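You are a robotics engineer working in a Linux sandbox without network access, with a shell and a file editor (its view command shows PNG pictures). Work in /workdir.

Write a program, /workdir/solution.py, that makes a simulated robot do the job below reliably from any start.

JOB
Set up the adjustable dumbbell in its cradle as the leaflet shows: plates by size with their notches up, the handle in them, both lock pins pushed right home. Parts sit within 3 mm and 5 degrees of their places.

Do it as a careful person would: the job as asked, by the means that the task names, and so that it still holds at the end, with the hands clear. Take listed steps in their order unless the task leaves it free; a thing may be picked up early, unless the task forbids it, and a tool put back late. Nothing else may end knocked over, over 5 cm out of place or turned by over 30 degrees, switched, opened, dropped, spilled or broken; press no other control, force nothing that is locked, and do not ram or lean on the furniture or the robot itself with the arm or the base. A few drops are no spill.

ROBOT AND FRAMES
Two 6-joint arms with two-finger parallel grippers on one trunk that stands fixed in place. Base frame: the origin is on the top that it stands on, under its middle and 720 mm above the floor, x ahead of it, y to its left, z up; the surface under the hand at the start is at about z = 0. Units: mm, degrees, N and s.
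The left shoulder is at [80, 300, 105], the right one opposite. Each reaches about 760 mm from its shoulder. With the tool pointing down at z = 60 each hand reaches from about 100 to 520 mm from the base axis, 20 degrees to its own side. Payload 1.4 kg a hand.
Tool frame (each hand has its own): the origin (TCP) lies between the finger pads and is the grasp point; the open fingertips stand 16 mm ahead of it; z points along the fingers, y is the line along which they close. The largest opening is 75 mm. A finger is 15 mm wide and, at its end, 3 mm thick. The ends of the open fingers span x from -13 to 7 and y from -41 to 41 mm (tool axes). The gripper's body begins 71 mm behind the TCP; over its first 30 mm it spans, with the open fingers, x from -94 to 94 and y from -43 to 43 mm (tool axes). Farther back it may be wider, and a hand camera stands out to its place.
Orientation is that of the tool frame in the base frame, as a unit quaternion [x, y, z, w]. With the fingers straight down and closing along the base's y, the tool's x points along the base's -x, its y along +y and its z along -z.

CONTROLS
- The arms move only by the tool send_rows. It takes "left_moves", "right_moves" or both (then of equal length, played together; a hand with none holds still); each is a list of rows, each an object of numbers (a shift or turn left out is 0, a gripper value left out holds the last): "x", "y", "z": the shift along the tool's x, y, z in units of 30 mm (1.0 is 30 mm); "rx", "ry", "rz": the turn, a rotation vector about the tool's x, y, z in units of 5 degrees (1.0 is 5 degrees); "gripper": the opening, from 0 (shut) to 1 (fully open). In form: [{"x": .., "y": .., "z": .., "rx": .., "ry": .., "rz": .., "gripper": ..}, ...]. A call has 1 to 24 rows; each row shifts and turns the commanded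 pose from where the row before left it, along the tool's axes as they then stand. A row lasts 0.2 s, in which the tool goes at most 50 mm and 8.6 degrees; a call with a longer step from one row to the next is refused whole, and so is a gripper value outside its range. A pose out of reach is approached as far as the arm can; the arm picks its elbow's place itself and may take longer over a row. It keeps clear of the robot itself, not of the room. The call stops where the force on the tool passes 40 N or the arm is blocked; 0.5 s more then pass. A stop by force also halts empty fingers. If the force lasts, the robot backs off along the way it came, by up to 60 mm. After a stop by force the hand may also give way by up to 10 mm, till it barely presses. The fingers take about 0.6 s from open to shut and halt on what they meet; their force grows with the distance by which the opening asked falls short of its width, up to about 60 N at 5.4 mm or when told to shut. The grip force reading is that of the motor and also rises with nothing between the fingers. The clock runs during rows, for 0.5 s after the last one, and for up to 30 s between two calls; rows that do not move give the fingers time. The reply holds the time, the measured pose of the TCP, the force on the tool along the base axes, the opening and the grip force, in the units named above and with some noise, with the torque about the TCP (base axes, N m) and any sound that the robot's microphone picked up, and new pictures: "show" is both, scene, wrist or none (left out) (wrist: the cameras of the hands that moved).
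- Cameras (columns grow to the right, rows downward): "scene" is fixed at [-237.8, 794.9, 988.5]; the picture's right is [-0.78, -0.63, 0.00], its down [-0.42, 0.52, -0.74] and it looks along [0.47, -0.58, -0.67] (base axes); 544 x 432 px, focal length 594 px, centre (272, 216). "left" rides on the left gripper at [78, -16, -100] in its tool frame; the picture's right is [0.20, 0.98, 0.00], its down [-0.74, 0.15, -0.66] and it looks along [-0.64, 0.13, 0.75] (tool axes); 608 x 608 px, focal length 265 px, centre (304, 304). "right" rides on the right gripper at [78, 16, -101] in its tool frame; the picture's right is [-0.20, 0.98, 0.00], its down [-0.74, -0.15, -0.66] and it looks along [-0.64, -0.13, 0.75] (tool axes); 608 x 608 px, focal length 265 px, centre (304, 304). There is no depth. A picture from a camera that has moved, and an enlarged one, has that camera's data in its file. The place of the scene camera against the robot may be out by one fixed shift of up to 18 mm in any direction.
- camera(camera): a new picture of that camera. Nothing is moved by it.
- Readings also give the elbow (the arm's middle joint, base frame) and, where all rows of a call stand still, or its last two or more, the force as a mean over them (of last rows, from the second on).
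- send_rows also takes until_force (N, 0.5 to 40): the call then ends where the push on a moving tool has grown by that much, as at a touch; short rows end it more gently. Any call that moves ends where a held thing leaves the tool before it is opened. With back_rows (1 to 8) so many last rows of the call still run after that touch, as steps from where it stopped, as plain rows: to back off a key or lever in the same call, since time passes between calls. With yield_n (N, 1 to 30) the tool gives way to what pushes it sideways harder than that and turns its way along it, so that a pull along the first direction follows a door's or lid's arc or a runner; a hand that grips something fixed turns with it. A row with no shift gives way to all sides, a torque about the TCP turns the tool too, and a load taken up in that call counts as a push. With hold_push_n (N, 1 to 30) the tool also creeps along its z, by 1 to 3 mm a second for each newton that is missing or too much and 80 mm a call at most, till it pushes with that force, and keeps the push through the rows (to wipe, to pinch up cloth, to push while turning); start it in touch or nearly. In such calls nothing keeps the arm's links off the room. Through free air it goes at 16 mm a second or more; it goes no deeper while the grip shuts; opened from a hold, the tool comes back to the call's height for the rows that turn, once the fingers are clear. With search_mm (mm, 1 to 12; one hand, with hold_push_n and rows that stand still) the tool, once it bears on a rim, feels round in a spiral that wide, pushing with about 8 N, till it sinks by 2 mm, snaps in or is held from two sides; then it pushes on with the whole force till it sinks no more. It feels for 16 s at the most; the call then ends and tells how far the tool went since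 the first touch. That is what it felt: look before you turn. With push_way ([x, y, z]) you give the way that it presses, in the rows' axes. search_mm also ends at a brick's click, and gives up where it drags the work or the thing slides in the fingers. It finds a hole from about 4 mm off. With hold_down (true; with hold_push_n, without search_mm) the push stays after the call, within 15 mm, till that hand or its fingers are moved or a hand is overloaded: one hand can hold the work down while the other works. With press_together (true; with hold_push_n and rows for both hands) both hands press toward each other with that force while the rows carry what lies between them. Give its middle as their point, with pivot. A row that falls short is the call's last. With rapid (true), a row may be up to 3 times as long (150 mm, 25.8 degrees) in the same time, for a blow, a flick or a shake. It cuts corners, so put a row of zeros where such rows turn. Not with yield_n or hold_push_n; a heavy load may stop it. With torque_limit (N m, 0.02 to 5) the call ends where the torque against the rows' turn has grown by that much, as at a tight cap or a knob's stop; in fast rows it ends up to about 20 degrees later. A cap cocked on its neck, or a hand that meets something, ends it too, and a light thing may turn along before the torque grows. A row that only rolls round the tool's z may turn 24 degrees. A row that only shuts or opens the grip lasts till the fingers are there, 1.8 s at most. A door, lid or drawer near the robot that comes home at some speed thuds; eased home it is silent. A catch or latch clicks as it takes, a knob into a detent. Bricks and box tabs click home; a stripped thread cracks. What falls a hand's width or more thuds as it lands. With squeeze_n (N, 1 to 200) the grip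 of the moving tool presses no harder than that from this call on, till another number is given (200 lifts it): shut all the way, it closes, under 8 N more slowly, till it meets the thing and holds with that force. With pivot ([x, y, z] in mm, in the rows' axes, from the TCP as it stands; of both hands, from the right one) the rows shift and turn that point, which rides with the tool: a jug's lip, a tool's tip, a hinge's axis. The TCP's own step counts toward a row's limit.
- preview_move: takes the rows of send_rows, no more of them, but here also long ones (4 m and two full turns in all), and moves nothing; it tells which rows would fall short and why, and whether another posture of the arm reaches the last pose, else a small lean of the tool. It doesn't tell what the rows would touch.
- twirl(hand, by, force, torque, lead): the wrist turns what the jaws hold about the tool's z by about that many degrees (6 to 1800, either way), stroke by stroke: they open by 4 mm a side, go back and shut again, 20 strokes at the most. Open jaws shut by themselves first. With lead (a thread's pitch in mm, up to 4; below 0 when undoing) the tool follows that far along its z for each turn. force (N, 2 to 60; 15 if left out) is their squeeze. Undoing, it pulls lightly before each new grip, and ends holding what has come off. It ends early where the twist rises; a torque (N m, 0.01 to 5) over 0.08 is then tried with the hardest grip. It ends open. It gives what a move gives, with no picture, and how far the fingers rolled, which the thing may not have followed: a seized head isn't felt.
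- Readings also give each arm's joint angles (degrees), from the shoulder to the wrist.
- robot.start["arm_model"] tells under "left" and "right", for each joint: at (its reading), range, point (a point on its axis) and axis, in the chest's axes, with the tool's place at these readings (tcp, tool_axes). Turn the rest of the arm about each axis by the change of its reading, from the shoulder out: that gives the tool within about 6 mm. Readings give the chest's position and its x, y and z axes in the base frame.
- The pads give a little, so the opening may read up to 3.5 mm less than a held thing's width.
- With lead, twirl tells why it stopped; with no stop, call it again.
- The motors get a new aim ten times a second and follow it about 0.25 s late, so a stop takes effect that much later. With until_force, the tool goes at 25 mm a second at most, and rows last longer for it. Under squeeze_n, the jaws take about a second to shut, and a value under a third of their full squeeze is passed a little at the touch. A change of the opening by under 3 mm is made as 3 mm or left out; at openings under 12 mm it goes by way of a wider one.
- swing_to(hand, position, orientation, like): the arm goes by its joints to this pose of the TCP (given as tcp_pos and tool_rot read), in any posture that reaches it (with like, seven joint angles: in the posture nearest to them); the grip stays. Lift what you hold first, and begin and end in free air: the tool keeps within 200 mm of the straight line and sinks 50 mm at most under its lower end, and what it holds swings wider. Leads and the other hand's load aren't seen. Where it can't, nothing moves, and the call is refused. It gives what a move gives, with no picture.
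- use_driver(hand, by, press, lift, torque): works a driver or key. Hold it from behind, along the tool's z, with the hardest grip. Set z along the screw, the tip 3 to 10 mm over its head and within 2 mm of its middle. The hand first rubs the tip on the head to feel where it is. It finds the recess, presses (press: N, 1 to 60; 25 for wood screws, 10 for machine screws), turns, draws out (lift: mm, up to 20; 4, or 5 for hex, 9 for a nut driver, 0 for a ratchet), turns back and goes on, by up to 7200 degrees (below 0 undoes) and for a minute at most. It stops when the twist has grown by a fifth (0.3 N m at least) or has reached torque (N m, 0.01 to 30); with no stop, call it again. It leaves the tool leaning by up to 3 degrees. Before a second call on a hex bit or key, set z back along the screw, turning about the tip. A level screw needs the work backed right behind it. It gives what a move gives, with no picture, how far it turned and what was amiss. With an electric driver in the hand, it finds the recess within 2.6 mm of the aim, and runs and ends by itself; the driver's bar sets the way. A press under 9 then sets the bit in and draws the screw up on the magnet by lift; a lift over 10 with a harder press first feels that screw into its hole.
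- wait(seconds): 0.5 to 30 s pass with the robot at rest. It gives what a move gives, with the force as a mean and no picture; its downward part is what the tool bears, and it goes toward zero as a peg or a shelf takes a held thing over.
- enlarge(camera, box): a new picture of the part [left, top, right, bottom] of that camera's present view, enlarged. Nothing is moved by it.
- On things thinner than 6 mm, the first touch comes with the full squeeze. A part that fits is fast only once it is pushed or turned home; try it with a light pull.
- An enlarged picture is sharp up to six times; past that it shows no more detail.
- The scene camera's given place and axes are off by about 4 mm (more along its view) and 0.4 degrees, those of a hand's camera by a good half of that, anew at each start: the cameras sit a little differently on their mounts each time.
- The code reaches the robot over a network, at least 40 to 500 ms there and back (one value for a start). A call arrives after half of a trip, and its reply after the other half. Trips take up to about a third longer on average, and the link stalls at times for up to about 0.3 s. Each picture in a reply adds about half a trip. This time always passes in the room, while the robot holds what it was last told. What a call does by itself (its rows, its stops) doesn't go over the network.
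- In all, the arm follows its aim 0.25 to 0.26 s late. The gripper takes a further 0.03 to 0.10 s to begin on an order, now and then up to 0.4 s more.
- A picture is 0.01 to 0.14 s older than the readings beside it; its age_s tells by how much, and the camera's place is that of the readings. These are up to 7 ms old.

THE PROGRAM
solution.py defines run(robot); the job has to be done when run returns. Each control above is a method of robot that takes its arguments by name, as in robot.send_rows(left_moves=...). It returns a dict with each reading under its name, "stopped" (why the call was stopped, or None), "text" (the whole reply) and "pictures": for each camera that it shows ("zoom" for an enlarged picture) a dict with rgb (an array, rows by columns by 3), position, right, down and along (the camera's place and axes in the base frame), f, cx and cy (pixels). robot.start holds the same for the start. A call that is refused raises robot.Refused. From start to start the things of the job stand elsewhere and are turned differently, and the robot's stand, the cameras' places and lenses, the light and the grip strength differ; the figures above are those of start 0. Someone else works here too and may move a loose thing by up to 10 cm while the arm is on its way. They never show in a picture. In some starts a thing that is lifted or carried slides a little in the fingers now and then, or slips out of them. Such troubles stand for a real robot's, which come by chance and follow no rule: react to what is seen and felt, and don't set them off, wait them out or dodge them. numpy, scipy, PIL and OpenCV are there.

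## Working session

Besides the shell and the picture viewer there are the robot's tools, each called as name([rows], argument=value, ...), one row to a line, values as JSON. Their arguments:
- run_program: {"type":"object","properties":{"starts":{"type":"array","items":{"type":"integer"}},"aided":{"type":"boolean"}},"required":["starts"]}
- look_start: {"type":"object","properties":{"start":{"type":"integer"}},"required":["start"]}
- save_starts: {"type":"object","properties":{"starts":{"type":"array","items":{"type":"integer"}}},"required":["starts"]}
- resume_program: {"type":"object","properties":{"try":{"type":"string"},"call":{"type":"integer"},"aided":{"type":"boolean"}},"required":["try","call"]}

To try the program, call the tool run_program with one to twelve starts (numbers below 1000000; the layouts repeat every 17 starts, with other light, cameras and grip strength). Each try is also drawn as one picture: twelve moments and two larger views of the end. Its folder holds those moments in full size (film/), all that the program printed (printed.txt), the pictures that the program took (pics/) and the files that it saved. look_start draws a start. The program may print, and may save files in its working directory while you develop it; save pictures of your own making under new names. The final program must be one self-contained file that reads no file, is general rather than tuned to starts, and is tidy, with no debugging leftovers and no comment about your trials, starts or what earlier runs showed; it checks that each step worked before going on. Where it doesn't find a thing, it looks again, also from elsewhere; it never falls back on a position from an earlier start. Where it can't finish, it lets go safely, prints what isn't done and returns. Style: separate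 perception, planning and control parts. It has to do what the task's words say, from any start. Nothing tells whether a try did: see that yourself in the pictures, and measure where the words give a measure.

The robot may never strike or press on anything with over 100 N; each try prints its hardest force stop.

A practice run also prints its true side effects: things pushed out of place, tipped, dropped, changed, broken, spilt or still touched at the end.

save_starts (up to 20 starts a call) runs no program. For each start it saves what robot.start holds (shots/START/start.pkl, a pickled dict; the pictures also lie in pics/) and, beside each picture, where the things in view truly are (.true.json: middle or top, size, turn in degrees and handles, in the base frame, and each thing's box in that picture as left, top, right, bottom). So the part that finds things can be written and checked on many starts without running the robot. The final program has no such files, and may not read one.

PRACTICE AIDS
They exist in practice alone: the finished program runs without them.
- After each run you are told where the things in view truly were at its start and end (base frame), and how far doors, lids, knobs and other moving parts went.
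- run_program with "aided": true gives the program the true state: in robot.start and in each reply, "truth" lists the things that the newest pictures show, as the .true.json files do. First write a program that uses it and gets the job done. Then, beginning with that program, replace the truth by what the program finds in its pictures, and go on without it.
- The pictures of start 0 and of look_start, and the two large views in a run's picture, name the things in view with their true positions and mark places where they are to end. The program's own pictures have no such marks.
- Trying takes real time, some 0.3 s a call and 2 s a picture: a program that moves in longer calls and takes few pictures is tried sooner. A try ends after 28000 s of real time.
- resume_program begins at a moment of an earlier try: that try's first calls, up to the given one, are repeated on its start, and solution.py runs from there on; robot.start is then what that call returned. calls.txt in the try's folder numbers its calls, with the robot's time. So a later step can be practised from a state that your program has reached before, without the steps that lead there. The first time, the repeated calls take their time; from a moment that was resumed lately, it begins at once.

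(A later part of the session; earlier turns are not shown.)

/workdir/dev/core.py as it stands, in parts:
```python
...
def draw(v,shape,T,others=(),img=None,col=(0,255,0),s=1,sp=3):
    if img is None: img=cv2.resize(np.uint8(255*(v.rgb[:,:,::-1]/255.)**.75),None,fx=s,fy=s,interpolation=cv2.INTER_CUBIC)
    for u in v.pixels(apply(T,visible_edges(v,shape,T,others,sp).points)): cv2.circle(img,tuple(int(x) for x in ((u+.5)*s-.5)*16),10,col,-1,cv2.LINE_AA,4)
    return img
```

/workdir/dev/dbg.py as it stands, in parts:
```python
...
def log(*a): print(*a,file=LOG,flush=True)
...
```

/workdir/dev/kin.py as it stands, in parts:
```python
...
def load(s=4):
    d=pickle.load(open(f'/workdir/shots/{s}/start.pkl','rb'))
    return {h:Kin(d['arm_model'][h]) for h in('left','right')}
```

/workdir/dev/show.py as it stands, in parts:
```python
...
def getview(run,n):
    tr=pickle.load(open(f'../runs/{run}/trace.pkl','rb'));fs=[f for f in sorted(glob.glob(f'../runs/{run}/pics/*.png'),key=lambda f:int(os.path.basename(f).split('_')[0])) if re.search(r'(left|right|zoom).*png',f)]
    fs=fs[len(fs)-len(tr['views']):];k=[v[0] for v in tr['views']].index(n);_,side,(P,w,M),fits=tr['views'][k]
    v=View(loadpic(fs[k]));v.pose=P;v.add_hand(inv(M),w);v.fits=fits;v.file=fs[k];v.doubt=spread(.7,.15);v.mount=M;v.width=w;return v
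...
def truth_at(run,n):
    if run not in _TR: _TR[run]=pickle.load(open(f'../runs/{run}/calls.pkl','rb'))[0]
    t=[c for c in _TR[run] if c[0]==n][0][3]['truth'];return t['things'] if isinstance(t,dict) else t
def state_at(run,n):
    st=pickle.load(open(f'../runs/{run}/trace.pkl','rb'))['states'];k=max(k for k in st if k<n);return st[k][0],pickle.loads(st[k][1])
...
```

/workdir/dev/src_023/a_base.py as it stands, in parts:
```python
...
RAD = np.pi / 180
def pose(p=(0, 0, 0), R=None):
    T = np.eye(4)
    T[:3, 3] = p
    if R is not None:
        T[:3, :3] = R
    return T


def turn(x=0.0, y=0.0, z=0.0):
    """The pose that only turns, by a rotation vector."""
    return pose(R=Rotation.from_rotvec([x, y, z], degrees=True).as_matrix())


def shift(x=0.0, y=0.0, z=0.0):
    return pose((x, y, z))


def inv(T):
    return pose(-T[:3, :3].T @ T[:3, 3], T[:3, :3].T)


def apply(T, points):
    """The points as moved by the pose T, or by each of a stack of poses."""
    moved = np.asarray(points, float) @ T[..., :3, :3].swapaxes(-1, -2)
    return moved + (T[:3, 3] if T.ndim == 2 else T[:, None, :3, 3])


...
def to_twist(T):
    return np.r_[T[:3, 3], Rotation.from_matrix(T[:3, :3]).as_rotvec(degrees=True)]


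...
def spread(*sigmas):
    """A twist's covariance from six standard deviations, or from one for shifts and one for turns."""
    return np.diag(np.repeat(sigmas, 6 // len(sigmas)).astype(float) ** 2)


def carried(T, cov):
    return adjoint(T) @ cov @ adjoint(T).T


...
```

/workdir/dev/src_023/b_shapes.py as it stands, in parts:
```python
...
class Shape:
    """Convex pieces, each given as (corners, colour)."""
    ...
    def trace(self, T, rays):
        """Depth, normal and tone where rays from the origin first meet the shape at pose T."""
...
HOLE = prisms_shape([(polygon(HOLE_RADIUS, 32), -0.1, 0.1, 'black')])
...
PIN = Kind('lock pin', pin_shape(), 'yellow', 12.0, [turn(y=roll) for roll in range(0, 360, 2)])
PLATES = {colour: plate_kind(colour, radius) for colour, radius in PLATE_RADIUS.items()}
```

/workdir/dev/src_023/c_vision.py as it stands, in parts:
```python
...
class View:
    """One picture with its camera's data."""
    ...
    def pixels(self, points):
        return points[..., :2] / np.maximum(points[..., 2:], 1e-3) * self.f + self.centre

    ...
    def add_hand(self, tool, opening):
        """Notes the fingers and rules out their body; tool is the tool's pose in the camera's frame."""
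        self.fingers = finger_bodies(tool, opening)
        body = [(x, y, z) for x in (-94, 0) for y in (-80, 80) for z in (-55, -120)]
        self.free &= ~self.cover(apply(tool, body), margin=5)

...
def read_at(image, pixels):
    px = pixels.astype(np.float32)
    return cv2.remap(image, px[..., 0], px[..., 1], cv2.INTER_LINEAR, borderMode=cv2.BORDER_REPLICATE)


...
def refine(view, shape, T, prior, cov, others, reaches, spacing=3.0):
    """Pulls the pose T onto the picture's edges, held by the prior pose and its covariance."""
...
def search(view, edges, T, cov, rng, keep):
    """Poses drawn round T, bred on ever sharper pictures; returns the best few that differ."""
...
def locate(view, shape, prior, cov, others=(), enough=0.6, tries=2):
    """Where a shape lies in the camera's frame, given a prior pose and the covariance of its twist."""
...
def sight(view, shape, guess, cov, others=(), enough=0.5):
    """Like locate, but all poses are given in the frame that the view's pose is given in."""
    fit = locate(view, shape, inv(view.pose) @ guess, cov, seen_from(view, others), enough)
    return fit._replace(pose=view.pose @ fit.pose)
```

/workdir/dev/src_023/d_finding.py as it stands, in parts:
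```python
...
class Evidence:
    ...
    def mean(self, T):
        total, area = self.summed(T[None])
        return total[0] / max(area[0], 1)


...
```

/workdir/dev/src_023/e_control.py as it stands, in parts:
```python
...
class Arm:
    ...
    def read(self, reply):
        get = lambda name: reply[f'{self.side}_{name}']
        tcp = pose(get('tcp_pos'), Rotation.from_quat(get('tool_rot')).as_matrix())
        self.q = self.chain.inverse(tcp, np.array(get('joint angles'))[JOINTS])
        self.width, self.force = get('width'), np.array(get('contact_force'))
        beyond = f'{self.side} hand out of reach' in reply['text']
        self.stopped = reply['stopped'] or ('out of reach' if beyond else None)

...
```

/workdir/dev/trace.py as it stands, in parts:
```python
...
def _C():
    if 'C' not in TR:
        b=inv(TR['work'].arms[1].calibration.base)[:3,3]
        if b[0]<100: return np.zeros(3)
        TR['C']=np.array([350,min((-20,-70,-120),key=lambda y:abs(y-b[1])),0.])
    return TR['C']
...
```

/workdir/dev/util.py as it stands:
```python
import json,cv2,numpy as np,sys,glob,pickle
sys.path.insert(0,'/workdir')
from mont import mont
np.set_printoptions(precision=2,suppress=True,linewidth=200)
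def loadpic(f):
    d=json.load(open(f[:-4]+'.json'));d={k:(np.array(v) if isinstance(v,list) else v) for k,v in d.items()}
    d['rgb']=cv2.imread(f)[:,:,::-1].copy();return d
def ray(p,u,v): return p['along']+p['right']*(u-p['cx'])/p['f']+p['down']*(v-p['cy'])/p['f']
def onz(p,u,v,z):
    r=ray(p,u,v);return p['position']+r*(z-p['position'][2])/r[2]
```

```bash
cd /workdir/runs; awk '/== push the right/{f=1} f' 024_start206/log.txt | head -75 | cut -c1-190; for s in 202 203 205; do echo $s; grep -A6 "grip.* 34 " 024_start$s/log.txt | grep -E "sight|orient" | cut -c1-170; done
```

```text
== push the right lock pin home call 371 t None real 879
  go 372 l [ -3. 199. 159.] err [-0.9  1.   0.6  0.1 -0.1  0. ] F [ 0.7  0.4 -1.1] w 33.5 
  go 374 l [-29. 181. 236.] err [-1.   0.7  1.1 -0.2  0.1 -0.1] F [ 0.3 -0.2  0.9] w 74.9 
  orient 375 l 0.57 749 
  go 376 r [-103. -270.  166.] err [ 0.4  0.5 -4.7  0.1  1.2  0.1] F [-0.5 -0.7  0.1] w 74.9 
  orient 377 r 0.44 900 
  sight 377 yellow 0.49 142 [-116.9 -325.4   11.6   -0.1   -0.  -179.9] true-est [-3.1  0.4  0.4] y-179.0 t90
 found lock pin [[-117.0, -325.0, 12.0, -0.0, -0.0, -180.0]]
  go 378 r [-117. -347.  111.] err [ 0.1 -1.4 -0.1 -4.4 -2.6 -2. ] F [-1.3  2.1 -0.9] w 49.9 
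  sight 379 yellow 0.47 128 [-119.3 -326.7   12.2    0.     0.1 -179.4] true-est [-0.3  1.7 -0.2] y-179.0 t90
  go 380 r [-119. -348.   66.] err [-0.1 -0.6 -1.5 -0.2 -0.1  0.4] F [-0.9  0.2  0.6] w 49.9 
  sight 381 yellow 0.43 130 [-119.7 -326.3   12.6   -0.     0.1 -179.5] true-est [ 0.   1.3 -0.7] y-179.0 t90
  go 382 r [-120. -348.   37.] err [-0.4  0.6  0.3 -0.2 -0.2 -0.5] F [-0.3  0.3  1.3] w 49.9 
  sight 383 yellow 0.42 128 [-119.8 -328.1   13.1   -0.     0.1 -180. ] true-est [-0.2  3.1 -1.2] y-179.0 t90
  go 384 r [-120. -350.   22.] err [-0.6  0.1  0.3 -0.   0.   0.3] F [0.1 0.2 0.9] w 49.9 
  grip 385 0 22.6 
  go 386 r [-121. -349.   70.] err [ 3.4 -2.4 -1.8 -0.4 -0.3  0.1] F [-1.2  0.  -1.4] w 22.6 
  go 387 r [ -56. -335.   64.] err [ 0.2 -1.1  1.  -0.5  0.   0.1] F [-1.4  0.2 -0.7] w 22.6 
  sight 388 yellow 0.77 117 [ -55.8 -314.3   57.9    0.1    0.1  179.6] true-est [-0.4  0.3 -2.8] y-135.0 t89
  go 389 r [  -0. -289.   65.] err [ 0.1 -0.6 -0.3  0.4 -0.1 -0. ] F [-1.2 -0.2 -0.7] w 22.6 
  orient 390 r 0.36 309 
  go 391 r [  -0. -284.   43.] err [-1.3  0.4 -0.   0.   0.2  0.2] F [0.6 0.6 0.3] w 22.6 
  orient 392 r 0.38 305 
  sight 392 black 0.65 56 [  -0.4 -157.8   38.7   -0.     0.  -180. ] true-est [ 1.4 60.8 23.3] y-90.0 t0
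  go 393 r [  -1. -282.   46.] err [ 1.   0.5  0.8 -0.1 -0.1  0.1] F [ 0.  -0.1 -1.1] w 22.6 
  orient 394 r 0.37 312 
  sight 394 black 0.54 85 [  -0.3 -157.8   39.    -0.    -0.   180. ] true-est [ 1.3 60.8 23. ] y-90.0 t0
  go 395 r [  -1. -262.   46.] err [-0.7  0.5 -0.7  0.2  0.3 -0.5] F [ 1.8 -2.1 -0.8] w 22.6 
  orient 396 r 0.36 328 
  go 397 r [  -1. -234.   46.] err [-0.1  1.  -0.8  0.4  0.  -0.4] F [ 1.2 -0.9  0.3] w 22.6 
  orient 398 r 0.35 422 
  go 399 r [  -1. -204.   46.] err [-0.2  0.4 -0.8  0.3 -0.1 -0.7] F [ 1.5 -0.6 -0.3] w 22.6 
  orient 400 r 0.31 526 
  go 401 r [  -1. -178.   46.] err [-0.7 -2.1 -3.2  0.1  0.3 -0.8] F [ 1.3 -1.6 -2.7] w 22.6 
  orient 402 r 0.31 562 
  go 403 r [  -1. -178.   46.] err [-2.   2.  -4.2  0.2  0.2  0. ] F [-0.9 -3.1 -3.3] w 22.6 
  orient 404 r 0.29 545 FAILED
  go 405 r [  -1. -178.   46.] err [-2.   2.5 -3.7  0.4  0.4  0.1] F [-1.1 -5.3 -5.3] w 22.6 
  orient 406 r 0.32 549 
  grip 408 34 33.8 
  go 409 r [  -1. -205.   67.] err [-0.8  0.5  0.9  0.7  0.2 -0.5] F [ 0.3  0.2 -1.3] w 33.8 
  orient 410 r 0.32 546 
  sight 410 yellow 0.40 26 [   0.2 -155.4   36.    -0.     0.  -180. ] true-est [-0.2 -2.6 -1. ] y180.0 t90
  go 411 r [  -2. -201.  159.] err [-1.5  1.   0.5 -0.1  0.3  0. ] F [ 0.3 -0.2 -1.3] w 33.8 
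  go 412 r [  -0. -204.   45.] err [-0.6 -0.5 -1.2 -0.2 -0.3  0.1] F [-1.  -0.3  0.8] w 0.0 
  orient 413 r 0.34 524 
  go 414 r [  -0. -195.   45.] err [-0.8  0.4 -0.9  0.1  0.2 -0.1] F [ 0.2 -1.1 -0.3] w 0.0 
  go 415 r [  -0. -195.   45.] err [0.6 4.4 5.  1.  0.  0.4] F [-0.7 -8.3 -0.4] w 0.0 
  go 416 r [   1. -215.   75.] err [ 0.7 -0.3  0.  -0.1 -0.  -0.1] F [-0.3  0.8 -1.5] w 0.0 
  orient 417 r 0.33 524 
  sight 417 yellow 0.37 25 [   0.4 -153.6   36.    -0.     0.  -179.9] true-est [-0.4 -3.4 -1. ] y180.0 t90
  go 418 r [   1. -215.  159.] err [ 0.2 -0.7  1.8 -0.2 -1.2 -0.8] F [-0.1  0.1 -0.3] w 0.0 
  go 419 r [  -0. -203.   45.] err [-0.3 -1.  -1.6 -0.1  0.   0. ] F [ 0.5 -0.3  0.2] w 0.0 
  orient 420 r 0.34 521 
  go 421 r [  -0. -195.   45.] err [ 0.2  1.6 -1.2 -0.   0.2  0.2] F [ 1.1 -1.  -0.5] w 0.0 
  go 422 r [  -0. -195.   45.] err [ 1.3  3.6  3.   0.6 -0.2  0.3] F [ 0.7 -9.1 -0.1] w 0.0 
  go 423 r [   1. -216.   73.] err [-0.5  1.  -0.7  0.1  0.  -0.2] F [-0.3  1.  -1.3] w 0.0 
  orient 424 r 0.33 523 
  sight 424 yellow 0.41 25 [   0.5 -153.1   36.    -0.     0.  -179.9] true-est [-0.5 -3.9 -1. ] y180.0 t90
  go 425 r [   0. -214.  159.] err [ 0.8  0.   1.1 -0.1 -0.7 -0.5] F [ 0.4 -0.3 -0.5] w 0.0 
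  go 426 r [  -0. -202.   45.] err [-1.8 -0.2 -1.2 -0.1 -0.   0.3] F [0.  0.2 1.3] w 0.0 
  orient 427 r 0.33 525 
  go 428 r [  -0. -195.   45.] err [-1.   1.3  0.2  0.   0.3  0. ] F [ 1.2 -0.7  0.3] w 0.0 
  go 429 r [  -0. -195.   45.] err [ 1.3  3.6  2.7  0.8 -0.   0.1] F [-0.6 -9.2 -0.4] w 0.0 
  go 430 r [   1. -216.   73.] err [ 0.9 -0.1  1.1  0.2  0.3 -0.2] F [ 0.3  1.  -1.1] w 0.0 
  orient 431 r 0.33 526 
  sight 431 yellow 0.38 25 [   0.5 -153.5   36.    -0.     0.  -179.9] true-est [-0.5 -3.5 -1. ] y180.0 t90
  go 432 r [   1. -215.  159.] err [-0.4  0.5  1.  -0.3 -1.1 -0.9] F [ 0.6 -0.1 -1.2] w 0.0 
  go 433 r [  -0. -202.   45.] err [-1.7 -0.6 -2.  -0.3  0.   0.3] F [-0.1 -0.2 -0.5] w 0.0 
  orient 434 r 0.33 531 
  go 435 r [  -0. -195.   45.] err [-0.5  1.3  0.3  0.1  0.1  0. ] F [ 0.2 -0.9  0.6] w 0.0 
  go 436 r [  -0. -195.   45.] err [-0.   3.6  1.8  0.7 -0.2  0.2] F [-1.  -8.9 -0.2] w 0.0 
  go 437 r [  -0. -216.   72.] err [ 0.8  1.1  0.9  0.1 -0.1 -0.2] F [ 0.1  0.7 -0.6] w 0.0 
TROUBLE 437 the lock pin does not sit right
== push the right lock pin home call 437 t 901.0 real 1043
202
  orient 395 l 0.33 538 
  sight 395 yellow 0.48 26 [  0.5 156.   36.    0.    0.   -0.1] true-est [-0.5  1.  -1. ] y0.0 t90
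  orient 434 r 0.28 535 FAILED
  sight 434 yellow 0.38 34 [   0.8 -160.1   36.    -0.    -0.  -179.9] true-est [-0.7  2.1 -1. ] y0.0 t90
  orient 437 r 0.36 518 
203
  orient 397 l 0.39 545 
  sight 397 yellow 0.54 33 [  0.3 158.1  35.9  -0.    0.   -0. ] true-est [-0.3 -0.1 -0.9] y0.0 t90
  orient 438 r 0.31 554 
  sight 438 yellow 0.45 32 [  -0.5 -158.9   36.1   -0.    -0.   179.9] true-est [-0.5  0.9 -1.1] y0.0 t90
205
  orient 378 l 0.31 561 
  sight 378 yellow 0.43 32 [  0.2 158.6  36.   -0.    0.   -0. ] true-est [-0.2 -1.6 -1. ] y0.0 t90
  orient 419 r 0.32 539 
  sight 419 yellow 0.46 31 [  -0.1 -158.5   36.    -0.     0.   180. ] true-est [ 0.1  0.5 -1. ] y-180.0 t90
```

```bash
cd /workdir/dev; cat core.py | head -60; cat t_pin2.py | head -40
```

```text
import glob as _g
for _f in sorted(_g.glob('/workdir/dev/src/*.py')): exec(compile(open(_f).read(),_f,'exec'))
from util import *
def draw(v,shape,T,others=(),img=None,col=(0,255,0),s=1,sp=3):
    if img is None: img=cv2.resize(np.uint8(255*(v.rgb[:,:,::-1]/255.)**.75),None,fx=s,fy=s,interpolation=cv2.INTER_CUBIC)
    for u in v.pixels(apply(T,visible_edges(v,shape,T,others,sp).points)): cv2.circle(img,tuple(int(x) for x in ((u+.5)*s-.5)*16),10,col,-1,cv2.LINE_AA,4)
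    return img
from show import *
HOLE=prisms_shape([(polygon(HOLE_RADIUS,32),-.1,.1,'black')]);ims=[]
for run in ('020_start108','020_start104','019_start101','019_start112','019_start109','019_start111'):
    L=open(f'../runs/{run}/log.txt').read().split('\n')
    for l in L:
        m=re.match(r'  sight (\d+) yellow .* \[ *(-?5\d\.\d*) +(-?3[01]\d)',l)
        if not m: continue
        n0=int(m[1]);e=np.sign(int(m[3]));v=getview(run,n0);H=inv(v.pose)@v.fits[-1][1];cr=Shape(state_at(run,n0)[1]['pieces'])
        for n in (n0+2,n0+4):
            v=getview(run,n);oth=[(PIN.shape,H)];D=spread(2,.3)
            D=carried(v.pose,D)
            E=visible_edges(v,cr,inv(v.pose),oth,3.0)
            f=locate(v,cr,inv(v.pose),2*D,oth,.62)
            P=inv(f.pose);tip0=apply(v.pose@H,[0,-37,0]);tip=apply(P@H,[0,-37,0]);v.pose=P
            C=np.array([350,min((-20,-70,-120),key=lambda y:abs(y-[t for t in truth_at(run,n0-11 if 0 else n) if 'pin' in t['name']][0]['centre'][1]*0-{'108':-20,'104':-70}.get(run[-3:],0))),0])
            home=turn(z=90-90*e)@shift(0,157.8,36)
            h=sight(v,HOLE,home,spread(2,.05,2,.05,.05,.05),[(PLATES['red'].blocks,shift(0,e*152.8,62)),(PIN.shape,P@H)],.5)
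            print(run,n,len(E.points),'%.2f'%f.support,'moved',(tip-tip0).round(1),'hole %.2f'%h.support,h.count,(h.pose[:3,3]-home[:3,3]).round(1))
            if n==n0+4 and len(ims)<8:
                s=3;im=draw(v,cr,inv(v.pose),s=s,sp=2);draw(v,HOLE,inv(v.pose)@h.pose,img=im,s=s,col=(0,255,255));u=int(v.pixels(apply(inv(P),home[:3,3]))[0]*s);ims.append(im[:400,u-180:u+180])
cv2.imwrite('/tmp/a.png',np.vstack([np.hstack(ims[:4]),np.hstack(ims[4:8])]))
```

```bash
cd /workdir/dev; export OMP_NUM_THREADS=1 OPENBLAS_NUM_THREADS=1; cat > t_end.py <<'P'
from show import *
run='024_start206';ims=[]
for n in (390,394,400,410):
    v=getview(run,n);cr=Shape(state_at(run,n)[1]['pieces']);s=2.2
    im=draw(v,cr,inv(v.pose),s=s,sp=2);ims.append(im[:int(330*s),int(130*s):int(480*s)] if n!=410 else cv2.resize(im,(ims[0].shape[1],ims[0].shape[0])))
cv2.imwrite('/tmp/a.png',np.vstack([np.hstack(ims[:2]),np.hstack(ims[2:])]))
P
python3 -W ignore t_end.py
```

```text
(no output)
```

View /tmp/a.png

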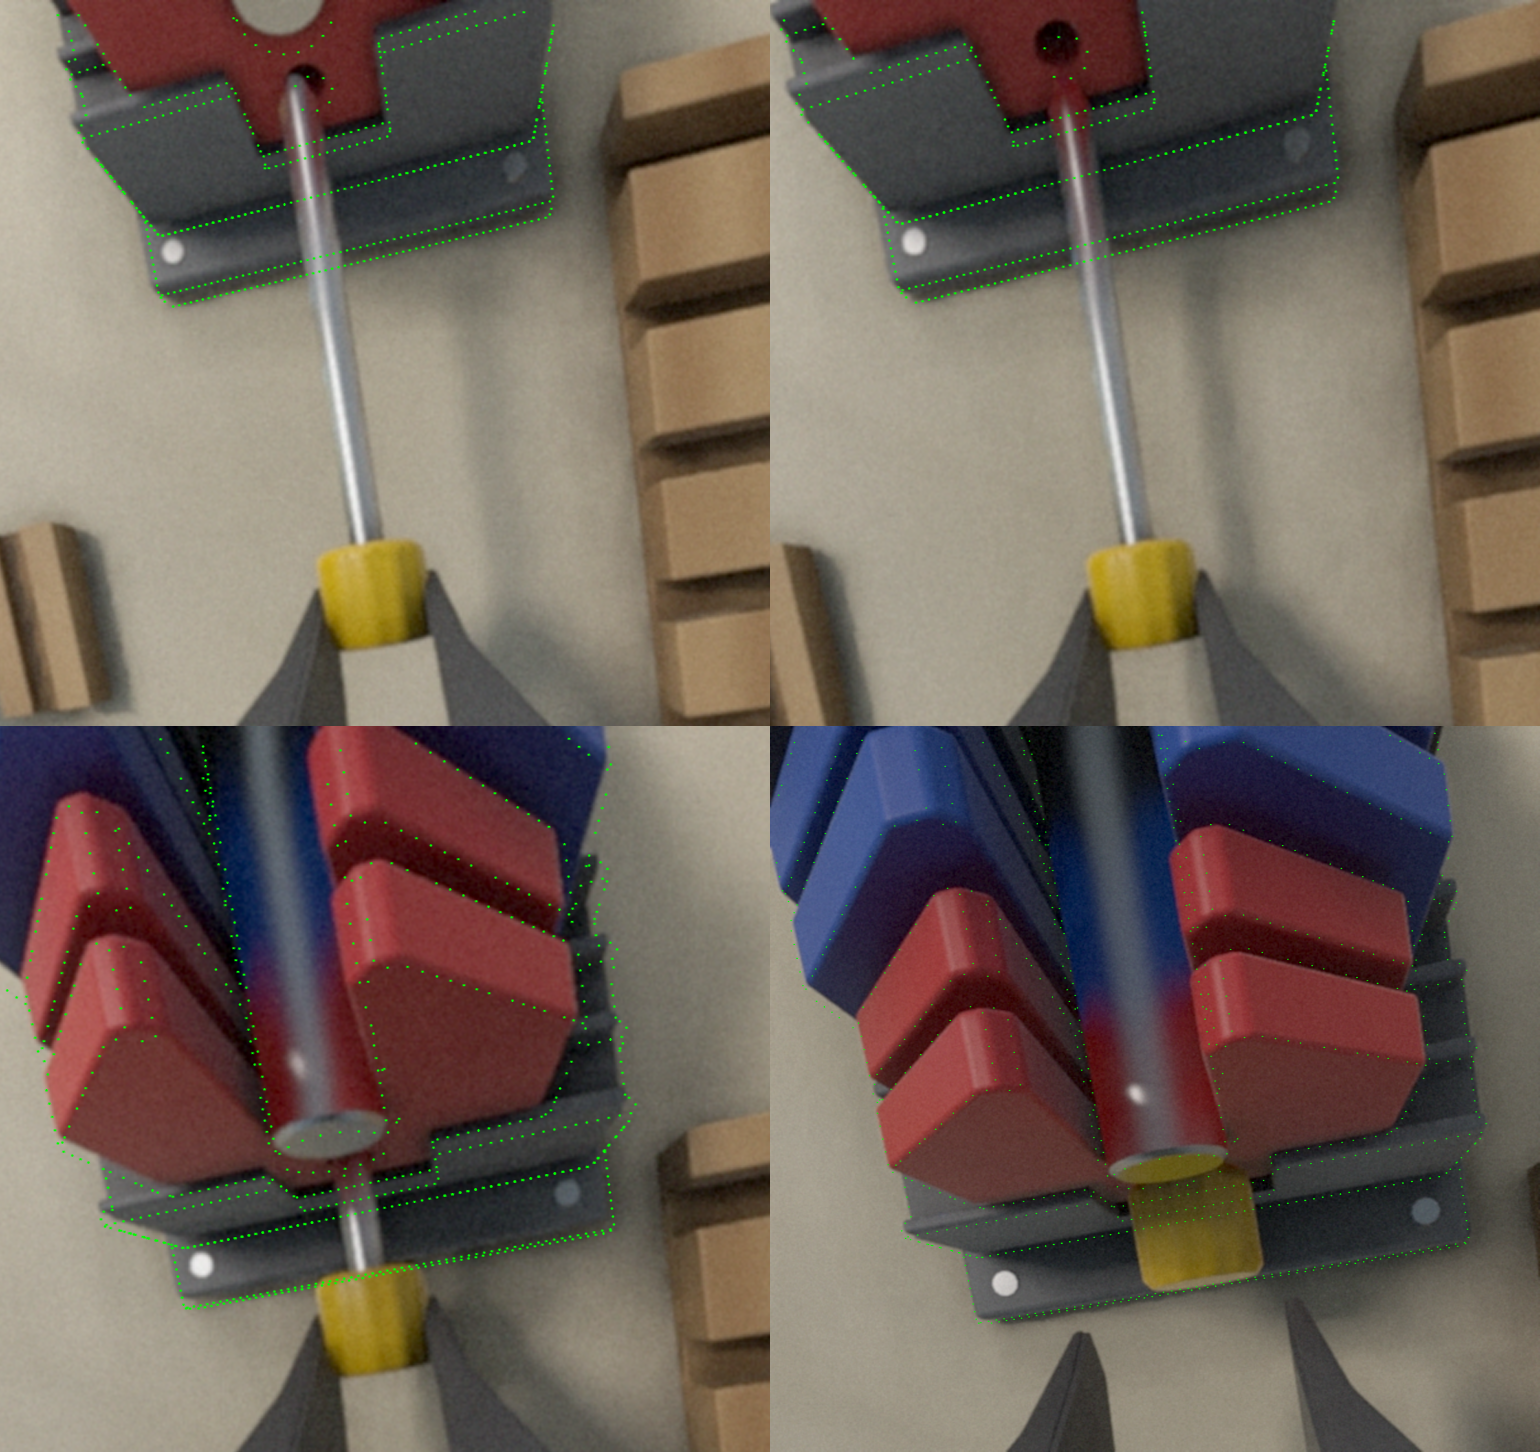

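```bash
cd /workdir/dev; export OMP_NUM_THREADS=1 OPENBLAS_NUM_THREADS=1; cat > t_end2.py <<'P'
from show import *
run='024_start206';ims=[]
print(truth_at(run,410)[:3])
for n in (390,394,400,410):
    v=getview(run,n);cr=Shape(state_at(run,n)[1]['pieces']);s=2.2
    D=carried(v.pose,spread(3,1.0))
    f=locate(v,cr,inv(v.pose),D,[],.9,4)
    P=inv(f.pose);print(n,f.support,to_twist(inv(v.pose)@P).round(1),(apply(P@inv(v.pose),[0,-158,36])-[0,-158,36]).round(1));v.pose=P
    im=draw(v,cr,inv(v.pose),s=s,sp=2);ims.append(im[:int(330*s),int(130*s):int(480*s)] if n!=410 else cv2.resize(im,(ims[0].shape[1],ims[0].shape[0]),interpolation=cv2.INTER_AREA))
cv2.imwrite('/tmp/a.png',np.vstack([np.hstack(ims[:2]),np.hstack(ims[2:])]))
P
python3 -W ignore t_end2.py
```

```text
[{'name': 'large weight plate', 'centre': [349.0, 14.0, 62.0], 'size': [10.0, 104.0, 104.0], 'yaw': -90.0, 'tilt': 0, 'foot_top_z': [10.0, 114.0]}, {'name': 'large weight plate', 'centre': [350.0, 27.0, 62.0], 'size': [10.0, 104.0, 104.0], 'yaw': -90.0, 'tilt': 0, 'foot_top_z': [10.0, 114.0]}, {'name': 'medium weight plate', 'centre': [350.0, 41.0, 62.0], 'size': [10.0, 92.0, 92.0], 'yaw': -90.0, 'tilt': 0, 'foot_top_z': [16.0, 108.0]}]
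390 0.39741489423579707 [ 0.6  0.5 -0.2  0.2  0.2 -0.4] [ 0.2 -0.2  0.5]
394 0.4357745823256287 [ 0.3  0.6 -0.6 -0.  -0.3  0.2] [ 0.1 -0.5  0.7]
400 0.3528049694596016 [-0.1  2.2  0.2  0.9  0.3  0. ] [ 0.7 -0.2  0.5]
410 0.31699298595063735 [-0.2 -0.1 -0.  -0.1  0.   0.1] [ 0.  0. -0.]
```

View /tmp/a.png

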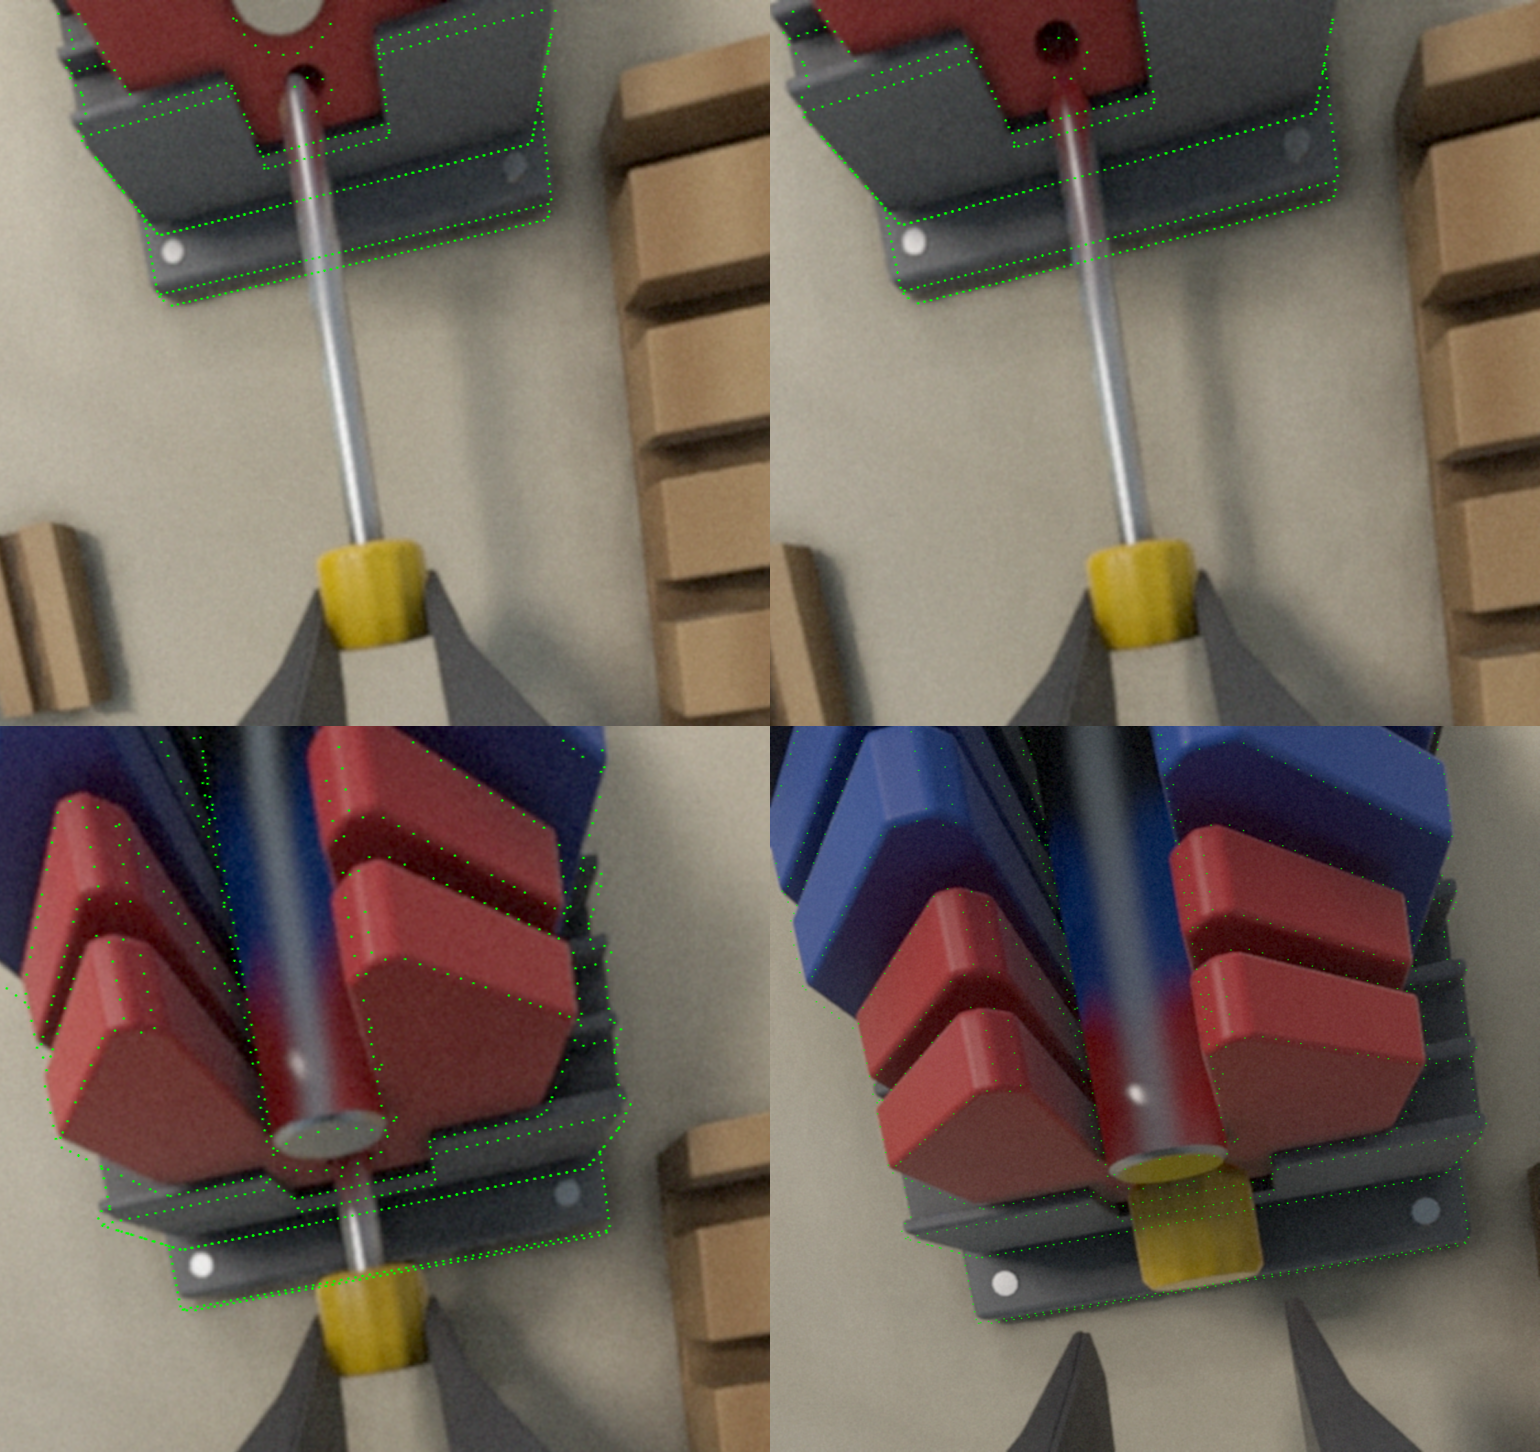

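```bash
cd /workdir/dev; export OMP_NUM_THREADS=1 OPENBLAS_NUM_THREADS=1; cat > t_end3.py <<'P'
from show import *
run='024_start206'
v=getview(run,390);print(v.f,v.centre);cr=Shape(state_at(run,390)[1]['pieces']);s=4
im=cv2.resize(np.uint8(255*(v.rgb[:,:,::-1]/255.)**.55),None,fx=s,fy=s,interpolation=cv2.INTER_CUBIC)[:160*s,140*s:400*s].copy()
for x in range(140,400,20): cv2.line(im,((x-140)*s,0),((x-140)*s,8),(0,255,255));cv2.putText(im,str(x),((x-140)*s,20),0,.4,(0,255,255))
for y in range(0,160,20): cv2.line(im,(0,y*s),(8,y*s),(0,255,255));cv2.putText(im,str(y),(10,y*s+4),0,.4,(0,255,255))
# start from poses moved so that the hole is higher
res=[]
for dz in (0,-2,-3,-4,-5):
  for dy in (0,2,4):
    for rx in (0,1.5,-1.5):
      P=shift(0,-158,36)@shift(0,-dy,dz)@turn(x=rx)@shift(0,158,-36)@v.pose
      f=refine(v,cr,inv(P),inv(P),carried(v.pose,spread(3,1.5)),[],(3,3,2,2,2,2))
      res.append((f.support,f.pose))
res.sort(key=lambda r:-r[0])
for sup,T in res[:12]: print(round(sup,2),(apply(inv(T)@inv(v.pose),[0,-158,36])-[0,-158,36]).round(1),to_twist(T@v.pose)[3:].round(1))
im2=draw(v,cr,res[0][1],s=s,sp=1.5)[:160*s,140*s:400*s]
cv2.imwrite('/tmp/a.png',np.vstack([im,im2]))
P
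python3 -W ignore t_end3.py
```

```text
264.7 [303.5 303.5]
0.45 [ 0.5 -0.6  0. ] [-1.7  0.3  0.5]
0.45 [ 0.5 -0.7  0.3] [-1.6  0.1  0.6]
0.41 [ 0.7 -1.2 -1.9] [-1.9 -0.1  0.6]
0.41 [ 0.7 -1.  -2.2] [-2.  -0.   0.6]
0.41 [ 0.7 -1.2 -2. ] [-2.1 -0.1  0.6]
0.41 [ 0.7 -0.9 -2.3] [-1.7 -0.1  0.6]
0.41 [ 0.6 -0.8 -2.4] [-1.8 -0.   0.6]
0.41 [ 0.7 -1.1 -2.1] [-1.9 -0.1  0.6]
0.41 [ 0.8 -0.9 -1.9] [-0.4 -0.6  0.9]
0.4 [ 0.6 -1.1 -2.1] [-1.9 -0.1  0.6]
0.4 [ 0.7 -0.6 -2.3] [-0.3 -0.6  0.9]
0.4 [ 0.7 -0.9 -2.3] [-1.8 -0.   0.6]
```

View /tmp/a.png

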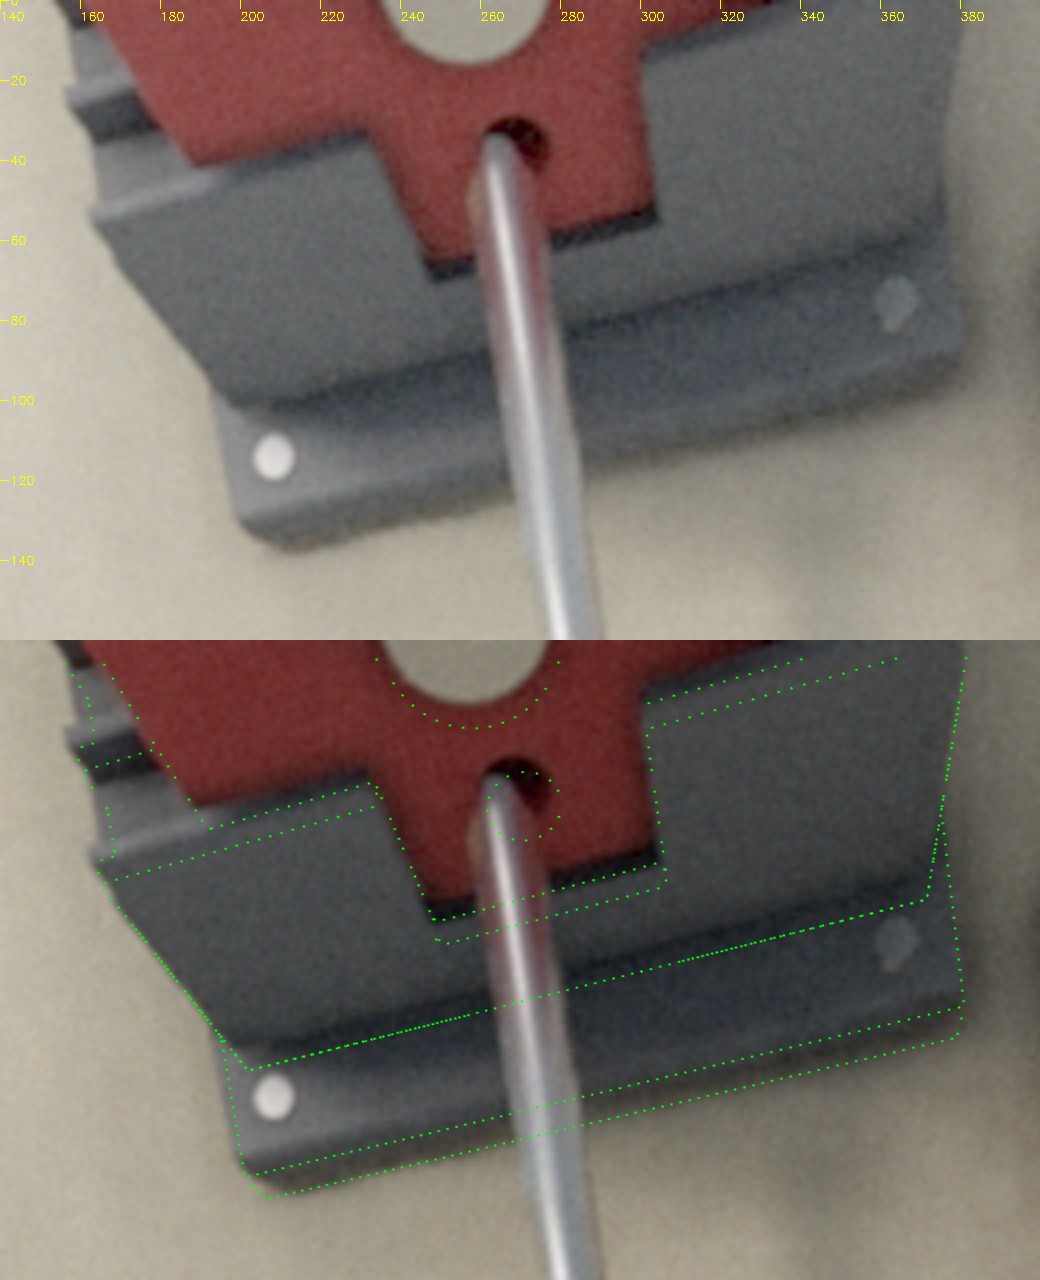

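```bash
cd /workdir/dev; export OMP_NUM_THREADS=1 OPENBLAS_NUM_THREADS=1; ls ../runs | tr '\n' ' '; du -sh ../runs; df -h /workdir | tail -1; cat > mkbench.py <<'P'
# collects views with truth for offline tests
from show import *
import sys
out=[]
for run in sorted(os.listdir('../runs')):
    if run[:3] not in sys.argv[1].split(',') or not os.path.exists(f'../runs/{run}/trace.pkl'): continue
    tr=pickle.load(open(f'../runs/{run}/trace.pkl','rb'));calls=pickle.load(open(f'../runs/{run}/calls.pkl','rb'))[0]
    truth={c[0]:c[3].get('truth') for c in calls}
    fs=[f for f in sorted(glob.glob(f'../runs/{run}/pics/*.png'),key=lambda f:int(os.path.basename(f).split('_')[0])) if re.search(r'(left|right|zoom).*png',f)]
    fs=fs[len(fs)-len(tr['views']):]
    ys=[t['centre'][1] for c in calls for t in (c[3].get('truth') or []) if 'small' in t['name'] and abs(t['centre'][0]-455)<1 and t['centre'][1]>0]
    C=np.array([350,min((-20,-70,-120),key=lambda y:abs(max(ys)-294-y)),0.])
    L=open(f'../runs/{run}/log.txt').read()
    for f,(n,side,(P,w,M),fits) in zip(fs,tr['views']):
        k=max(k for k in tr['states'] if k<n)
        m=re.search(r'  orient %d \w ([\d.]+) (\d+) (\w*)'%n,L)
        out.append(dict(run=run,n=n,file=f,side=side,P=P,w=w,M=M,fits=fits,key=str(tr['states'][k][0]),k=k,C=C,truth=truth.get(n),orient=m and (float(m[1]),int(m[2]),m[3])))
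    print(run,C,len(fs))
pickle.dump(out,open('bench.pkl','wb'))
P
python3 -W ignore mkbench.py 019,020,024
```

```text
002_start1 003_start4 004_start4 005_start4 006_start13 006_start7 006_start9 007_start4 008_start11 008_start4 009_start4 010_start4 011_start4 012_start4 013_start4 014_start1 015_start1 016_start2 016_start28 016_start3 016_start40 016_start5 016_start59 017_start28 017_start3 018_start28 018_start5 019_start101 019_start102 019_start103 019_start104 019_start105 019_start106 019_start107 019_start108 019_start109 019_start110 019_start111 019_start112 020_start104 020_start108 021_start108 022_start113 022_start114 023_start201 023_start202 023_start203 023_start204 023_start205 023_start206 024_start202 024_start203 024_start205 024_start206 2.9G	../runs
/dev/vda        252G  4.4G   77G   6% /
019_start101 [350. -20.   0.] 219
019_start102 [350. -20.   0.] 69
019_start103 [350. -20.   0.] 173
019_start104 [350. -70.   0.] 65
019_start105 [350. -20.   0.] 174
019_start106 [350. -20.   0.] 153
019_start107 [350. -20.   0.] 49
019_start108 [350. -20.   0.] 42
019_start109 [350. -20.   0.] 186
019_start110 [350. -20.   0.] 65
019_start111 [350. -20.   0.] 182
019_start112 [350. -20.   0.] 176
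020_start104 [350. -70.   0.] 189
020_start108 [350. -20.   0.] 260
024_start202 [350. -20.   0.] 192
024_start203 [350. -20.   0.] 196
024_start205 [350. -20.   0.] 183
024_start206 [350. -70.   0.] 239
```

```bash
cd /workdir/dev; export OMP_NUM_THREADS=1 OPENBLAS_NUM_THREADS=1; cat > bench.py <<'P'
from show import *
B=pickle.load(open('bench.pkl','rb'));_S={};_C={}
def bview(b):
    v=View(loadpic(b['file']));v.pose=b['P'];v.add_hand(inv(b['M']),b['w']);v.doubt=spread(.7,.15);return v
def bstate(b):
    if b['run'] not in _S: _S[b['run']]=pickle.load(open(f"../runs/{b['run']}/trace.pkl",'rb'))['states']
    return pickle.loads(_S[b['run']][b['k']][1])
def bcradle(b):
    k=(b['run'],b['k'])
    if k not in _C: _C[k]=Shape(bstate(b)['pieces'])
    return _C[k]
def btruth(b,name,p):
    t=[np.array(t['centre'])-b['C'] for t in b['truth'] if name in t['name']]
    return min(t,key=lambda c:np.linalg.norm(c-p)) if t else None
def pinviews():
    "views with the pin held before/in its hole: (b, H in camera frame, end)"
    H=None;out=[]
    for b in B:
        if 'pin' not in b['key']: H=None;continue
        y=[f for f in b['fits'] if f[0]=='yellow']
        if y and y[-1][1][2,3]>45 and 20<b['w']<25 and 'zoom' not in b['file']: H=inv(b['P'])@y[-1][1];side=b['side'];continue
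        if H is not None and b['side']==side and 20<b['w']<25: out.append((b,H))
        else: H=None
    return out
def inspectviews():
    seen={};out=[]
    for b in B:
        if 'pin' in b['key'] and 'zoom' in b['file'] and any(f[0]=='yellow' for f in b['fits']):
            k=(b['run'],b['side']);seen[k]=seen.get(k,0)+1
            if seen[k]<=2: out.append(b)
    return out
P
cat > t_w.py <<'P'
from bench import *
import core
G=core.__dict__
def nearest_edges2(view, edges, T, reach):
    P = apply(T, edges.points)
    across = view.across(P, edges.directions @ T[:3, :3].T)
    steps = np.arange(-reach - 1.5, reach + 1.6, 0.5)
    line = view.pixels(P)[:, None] + steps[:, None] * across[:, None]
    along = (across[:, ::-1] * [1, -1])[:, None]
    profile = sum(read_at(view.tone, line + k * along) for k in (-1.5, 0, 1.5)) / 3
    strength=np.linalg.norm(edges.contrast, axis=1)
    way = edges.contrast / strength[:, None]
    profile = np.einsum('nkc,nc->nk', profile, way)
    slope, steps = profile[:, 2:] - profile[:, :-2], steps[1:-1]
    inner = slope[:, 1:-1]
    peaks = (inner >= slope[:, :-2]) & (inner > slope[:, 2:]) & (inner > 0)
    merit = np.where(peaks, inner * np.exp(-(steps[1:-1] / reach) ** 2), 0)
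    row, best = np.arange(len(P)), merit.argmax(1) + 1
    a, b, c = slope[row, best - 1], slope[row, best], slope[row, best + 1]
    offset = steps[best] + 0.25 * np.clip((a - c) / np.minimum(a - 2 * b + c, -1e-6), -1, 1)
    weight = np.where(merit.max(1) > 0, np.clip((b - 0.02) / SAT, 0, 1), 0)*np.minimum(1,strength/STR)**POW
    pull = np.c_[across, -(across * P[:, :2]).sum(1) / P[:, 2]] * view.f / P[:, 2:] @ T[:3, :3]
    return offset, weight, np.c_[pull, np.cross(edges.points, pull) * RAD]
if __name__=='__main__':
  PV=[(b,H) for b,H in pinviews() if abs(apply(b['P']@H,[0,-96,0])[1])>158];IV=inspectviews();print(len(PV),len(IV))
  G['nearest_edges']=nearest_edges2
  for SAT,STR,POW in eval(sys.argv[1]):
    r=[];r2=[]
    for b,H in PV[::2]:
        v=bview(b);cr=bcradle(b);e=1 if b['side']=='left' else -1
        f=locate(v,cr,inv(v.pose),carried(v.pose,spread(1.5,.4)),[(PIN.shape,H)],.62);v.pose=inv(f.pose)
        home=turn(z=90-90*e)@shift(0,157.8,36)
        h=sight(v,HOLE,home,spread(2,.05,2,.05,.05,.05),[(PLATES['red'].blocks,shift(0,e*152.8,62)),(PIN.shape,v.pose@H)],.5)
        r.append([f.support,h.support,*(h.pose[:3,3]-home[:3,3])[::2]])
    for b in IV:
        v=bview(b);cr=bcradle(b);e=1 if b['side']=='left' else -1;home=turn(z=90-90*e)@shift(0,157.8,36)
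        f=locate(v,cr,inv(v.pose),carried(v.pose,spread(1.5,.4)),[(PIN.shape,inv(v.pose)@home)],.62);v.pose=inv(f.pose)
        h=sight(v,PIN.shape,home,spread(0.7, 4, 0.7, 0.5, 0.1, 0.5),[(cr,np.eye(4))]);p=apply(h.pose,[0,-37,0]);t=btruth(b,'pin',p)
        r2.append([f.support,h.support,e*(p-t)[1] if t is not None else np.nan])
    r,r2=np.array(r),np.array(r2)
    print(SAT,STR,POW,'end sup %.2f'%r[:,0].mean(),'hole z',r[:,3].round(1),'\n   insp sup %.2f'%r2[:,0].mean(),r2[:,2].round(1),flush=True)
P
time python3 -W ignore t_w.py "[(.08,.1,1),(.25,.1,1),(.08,1.3,2),(.25,1.3,2)]"
```

```text
118 26
0.08 0.1 1 end sup 0.59 hole z [ 0.5  0.1  2.7  0.6 -0.2 -0.   0.5  0.  -0.   2.8  0.1 -0.   3.3  3.6  0.2  0.2  0.   2.9  0.   0.3  0.6  0.5  3.1  0.3  0.   3.3 -0.   0.7 -0.   3.2  0.8  0.7  0.8  0.6  0.7  0.3  0.4 -0.1  0.3
  0.5 -0.  -0.2  0.  -0.   0.5  0.5  0.5  3.5  0.1  0.1  3.1  0.4 -0.1  0.6  0.6  0.1  0.2  0.1  2.8] 
   insp sup 0.35 [ -0.1  -1.7  -0.9  -1.1   0.   -0.8  -1.   -1.5  -2.2   0.7   0.1   1.    1.1   0.7   0.3 -81.6  -1.   -1.6  -4.4   0.    0.9  -0.9   0.5  -1.8   0.6  -3.2]
0.25 0.1 1 end sup 0.45 hole z [ 0.4 -0.   2.6  0.4 -0.3 -0.2  0.4  0.   0.   2.8 -0.  -0.1  3.4  3.6  0.2  0.1  0.   2.9 -0.   0.2  0.6  0.5  3.   0.2  0.   3.5 -0.   0.   0.   3.5  0.7  0.6  0.7  0.5  0.6  0.2  0.2 -0.   0.3
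  0.5  0.  -0.3 -0.1 -0.1  0.4  0.5  0.5  3.5  0.1  0.1  3.4  0.2 -0.2  0.4  0.4  0.   0.1  0.   3. ] 
   insp sup 0.24 [ -2.3  -1.9  -1.   -1.   -0.1   1.1  -1.2  -1.4  -2.3   0.7  -2.2   1.    1.1   0.8   0.5 -81.4  -1.2  -0.9  -3.7  -2.3   0.8  -0.9  -2.5  -1.8   0.6  -3.1]
0.08 1.3 2 end sup 0.35 hole z [ 0.5  0.1  2.8  0.9 -0.2 -0.1  0.6  0.  -0.   2.8 -0.  -0.1  3.5  3.8  0.2  0.1  0.   3.  -0.   0.2  0.6  0.5  3.6  0.4  0.   3.7 -0.   0.7 -0.   3.7  1.1  0.7  0.8  0.6  0.7  0.3  0.4 -0.1  0.4
  0.6  0.1 -0.3 -0.  -0.   0.4  0.5  0.4  3.5  0.   0.1  3.6  0.5 -0.3  0.9  0.8 -0.   0.2  0.   3.3] 
   insp sup 0.19 [ -0.2  -0.8  -1.   -0.9  -0.2  -0.8  -1.2  -0.7  -2.3  -2.4  -2.3  -1.5   0.9  -2.6   0.1 -83.7  -1.2  -1.6  -2.7  -0.2  -3.   -1.1  -1.6  -1.9  -2.6  -3.5]
0.25 1.3 2 end sup 0.30 hole z [ 0.4 -0.1  2.   0.3 -0.2 -0.2  0.5  0.   0.   2.9 -0.1 -0.1  3.5  3.7  0.1  0.   0.   3.  -0.   0.2  0.6  0.4  3.7  0.3 -0.   3.5 -0.   0.  -0.   3.6  4.1  0.6  0.7  0.5  0.6  0.2  0.2 -0.   0.4
  0.6  0.1 -0.4 -0.1 -0.1  0.3  0.4  0.4  3.5  0.   0.1  3.4  0.2 -0.3  0.8  0.4 -0.   0.1  0.   3. ] 
   insp sup 0.15 [ -2.4  -1.   -1.1  -1.   -0.3  -1.8  -1.3  -0.7  -2.3  -1.7  -2.3  -1.9   0.9  -2.4  -2.6 -82.9  -1.4  -0.9  -0.4  -2.5  -2.9  -1.   -1.6  -1.9  -2.3  -3.6]
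real	6m8.300s
user	5m53.231s
sys	0m24.337s
```

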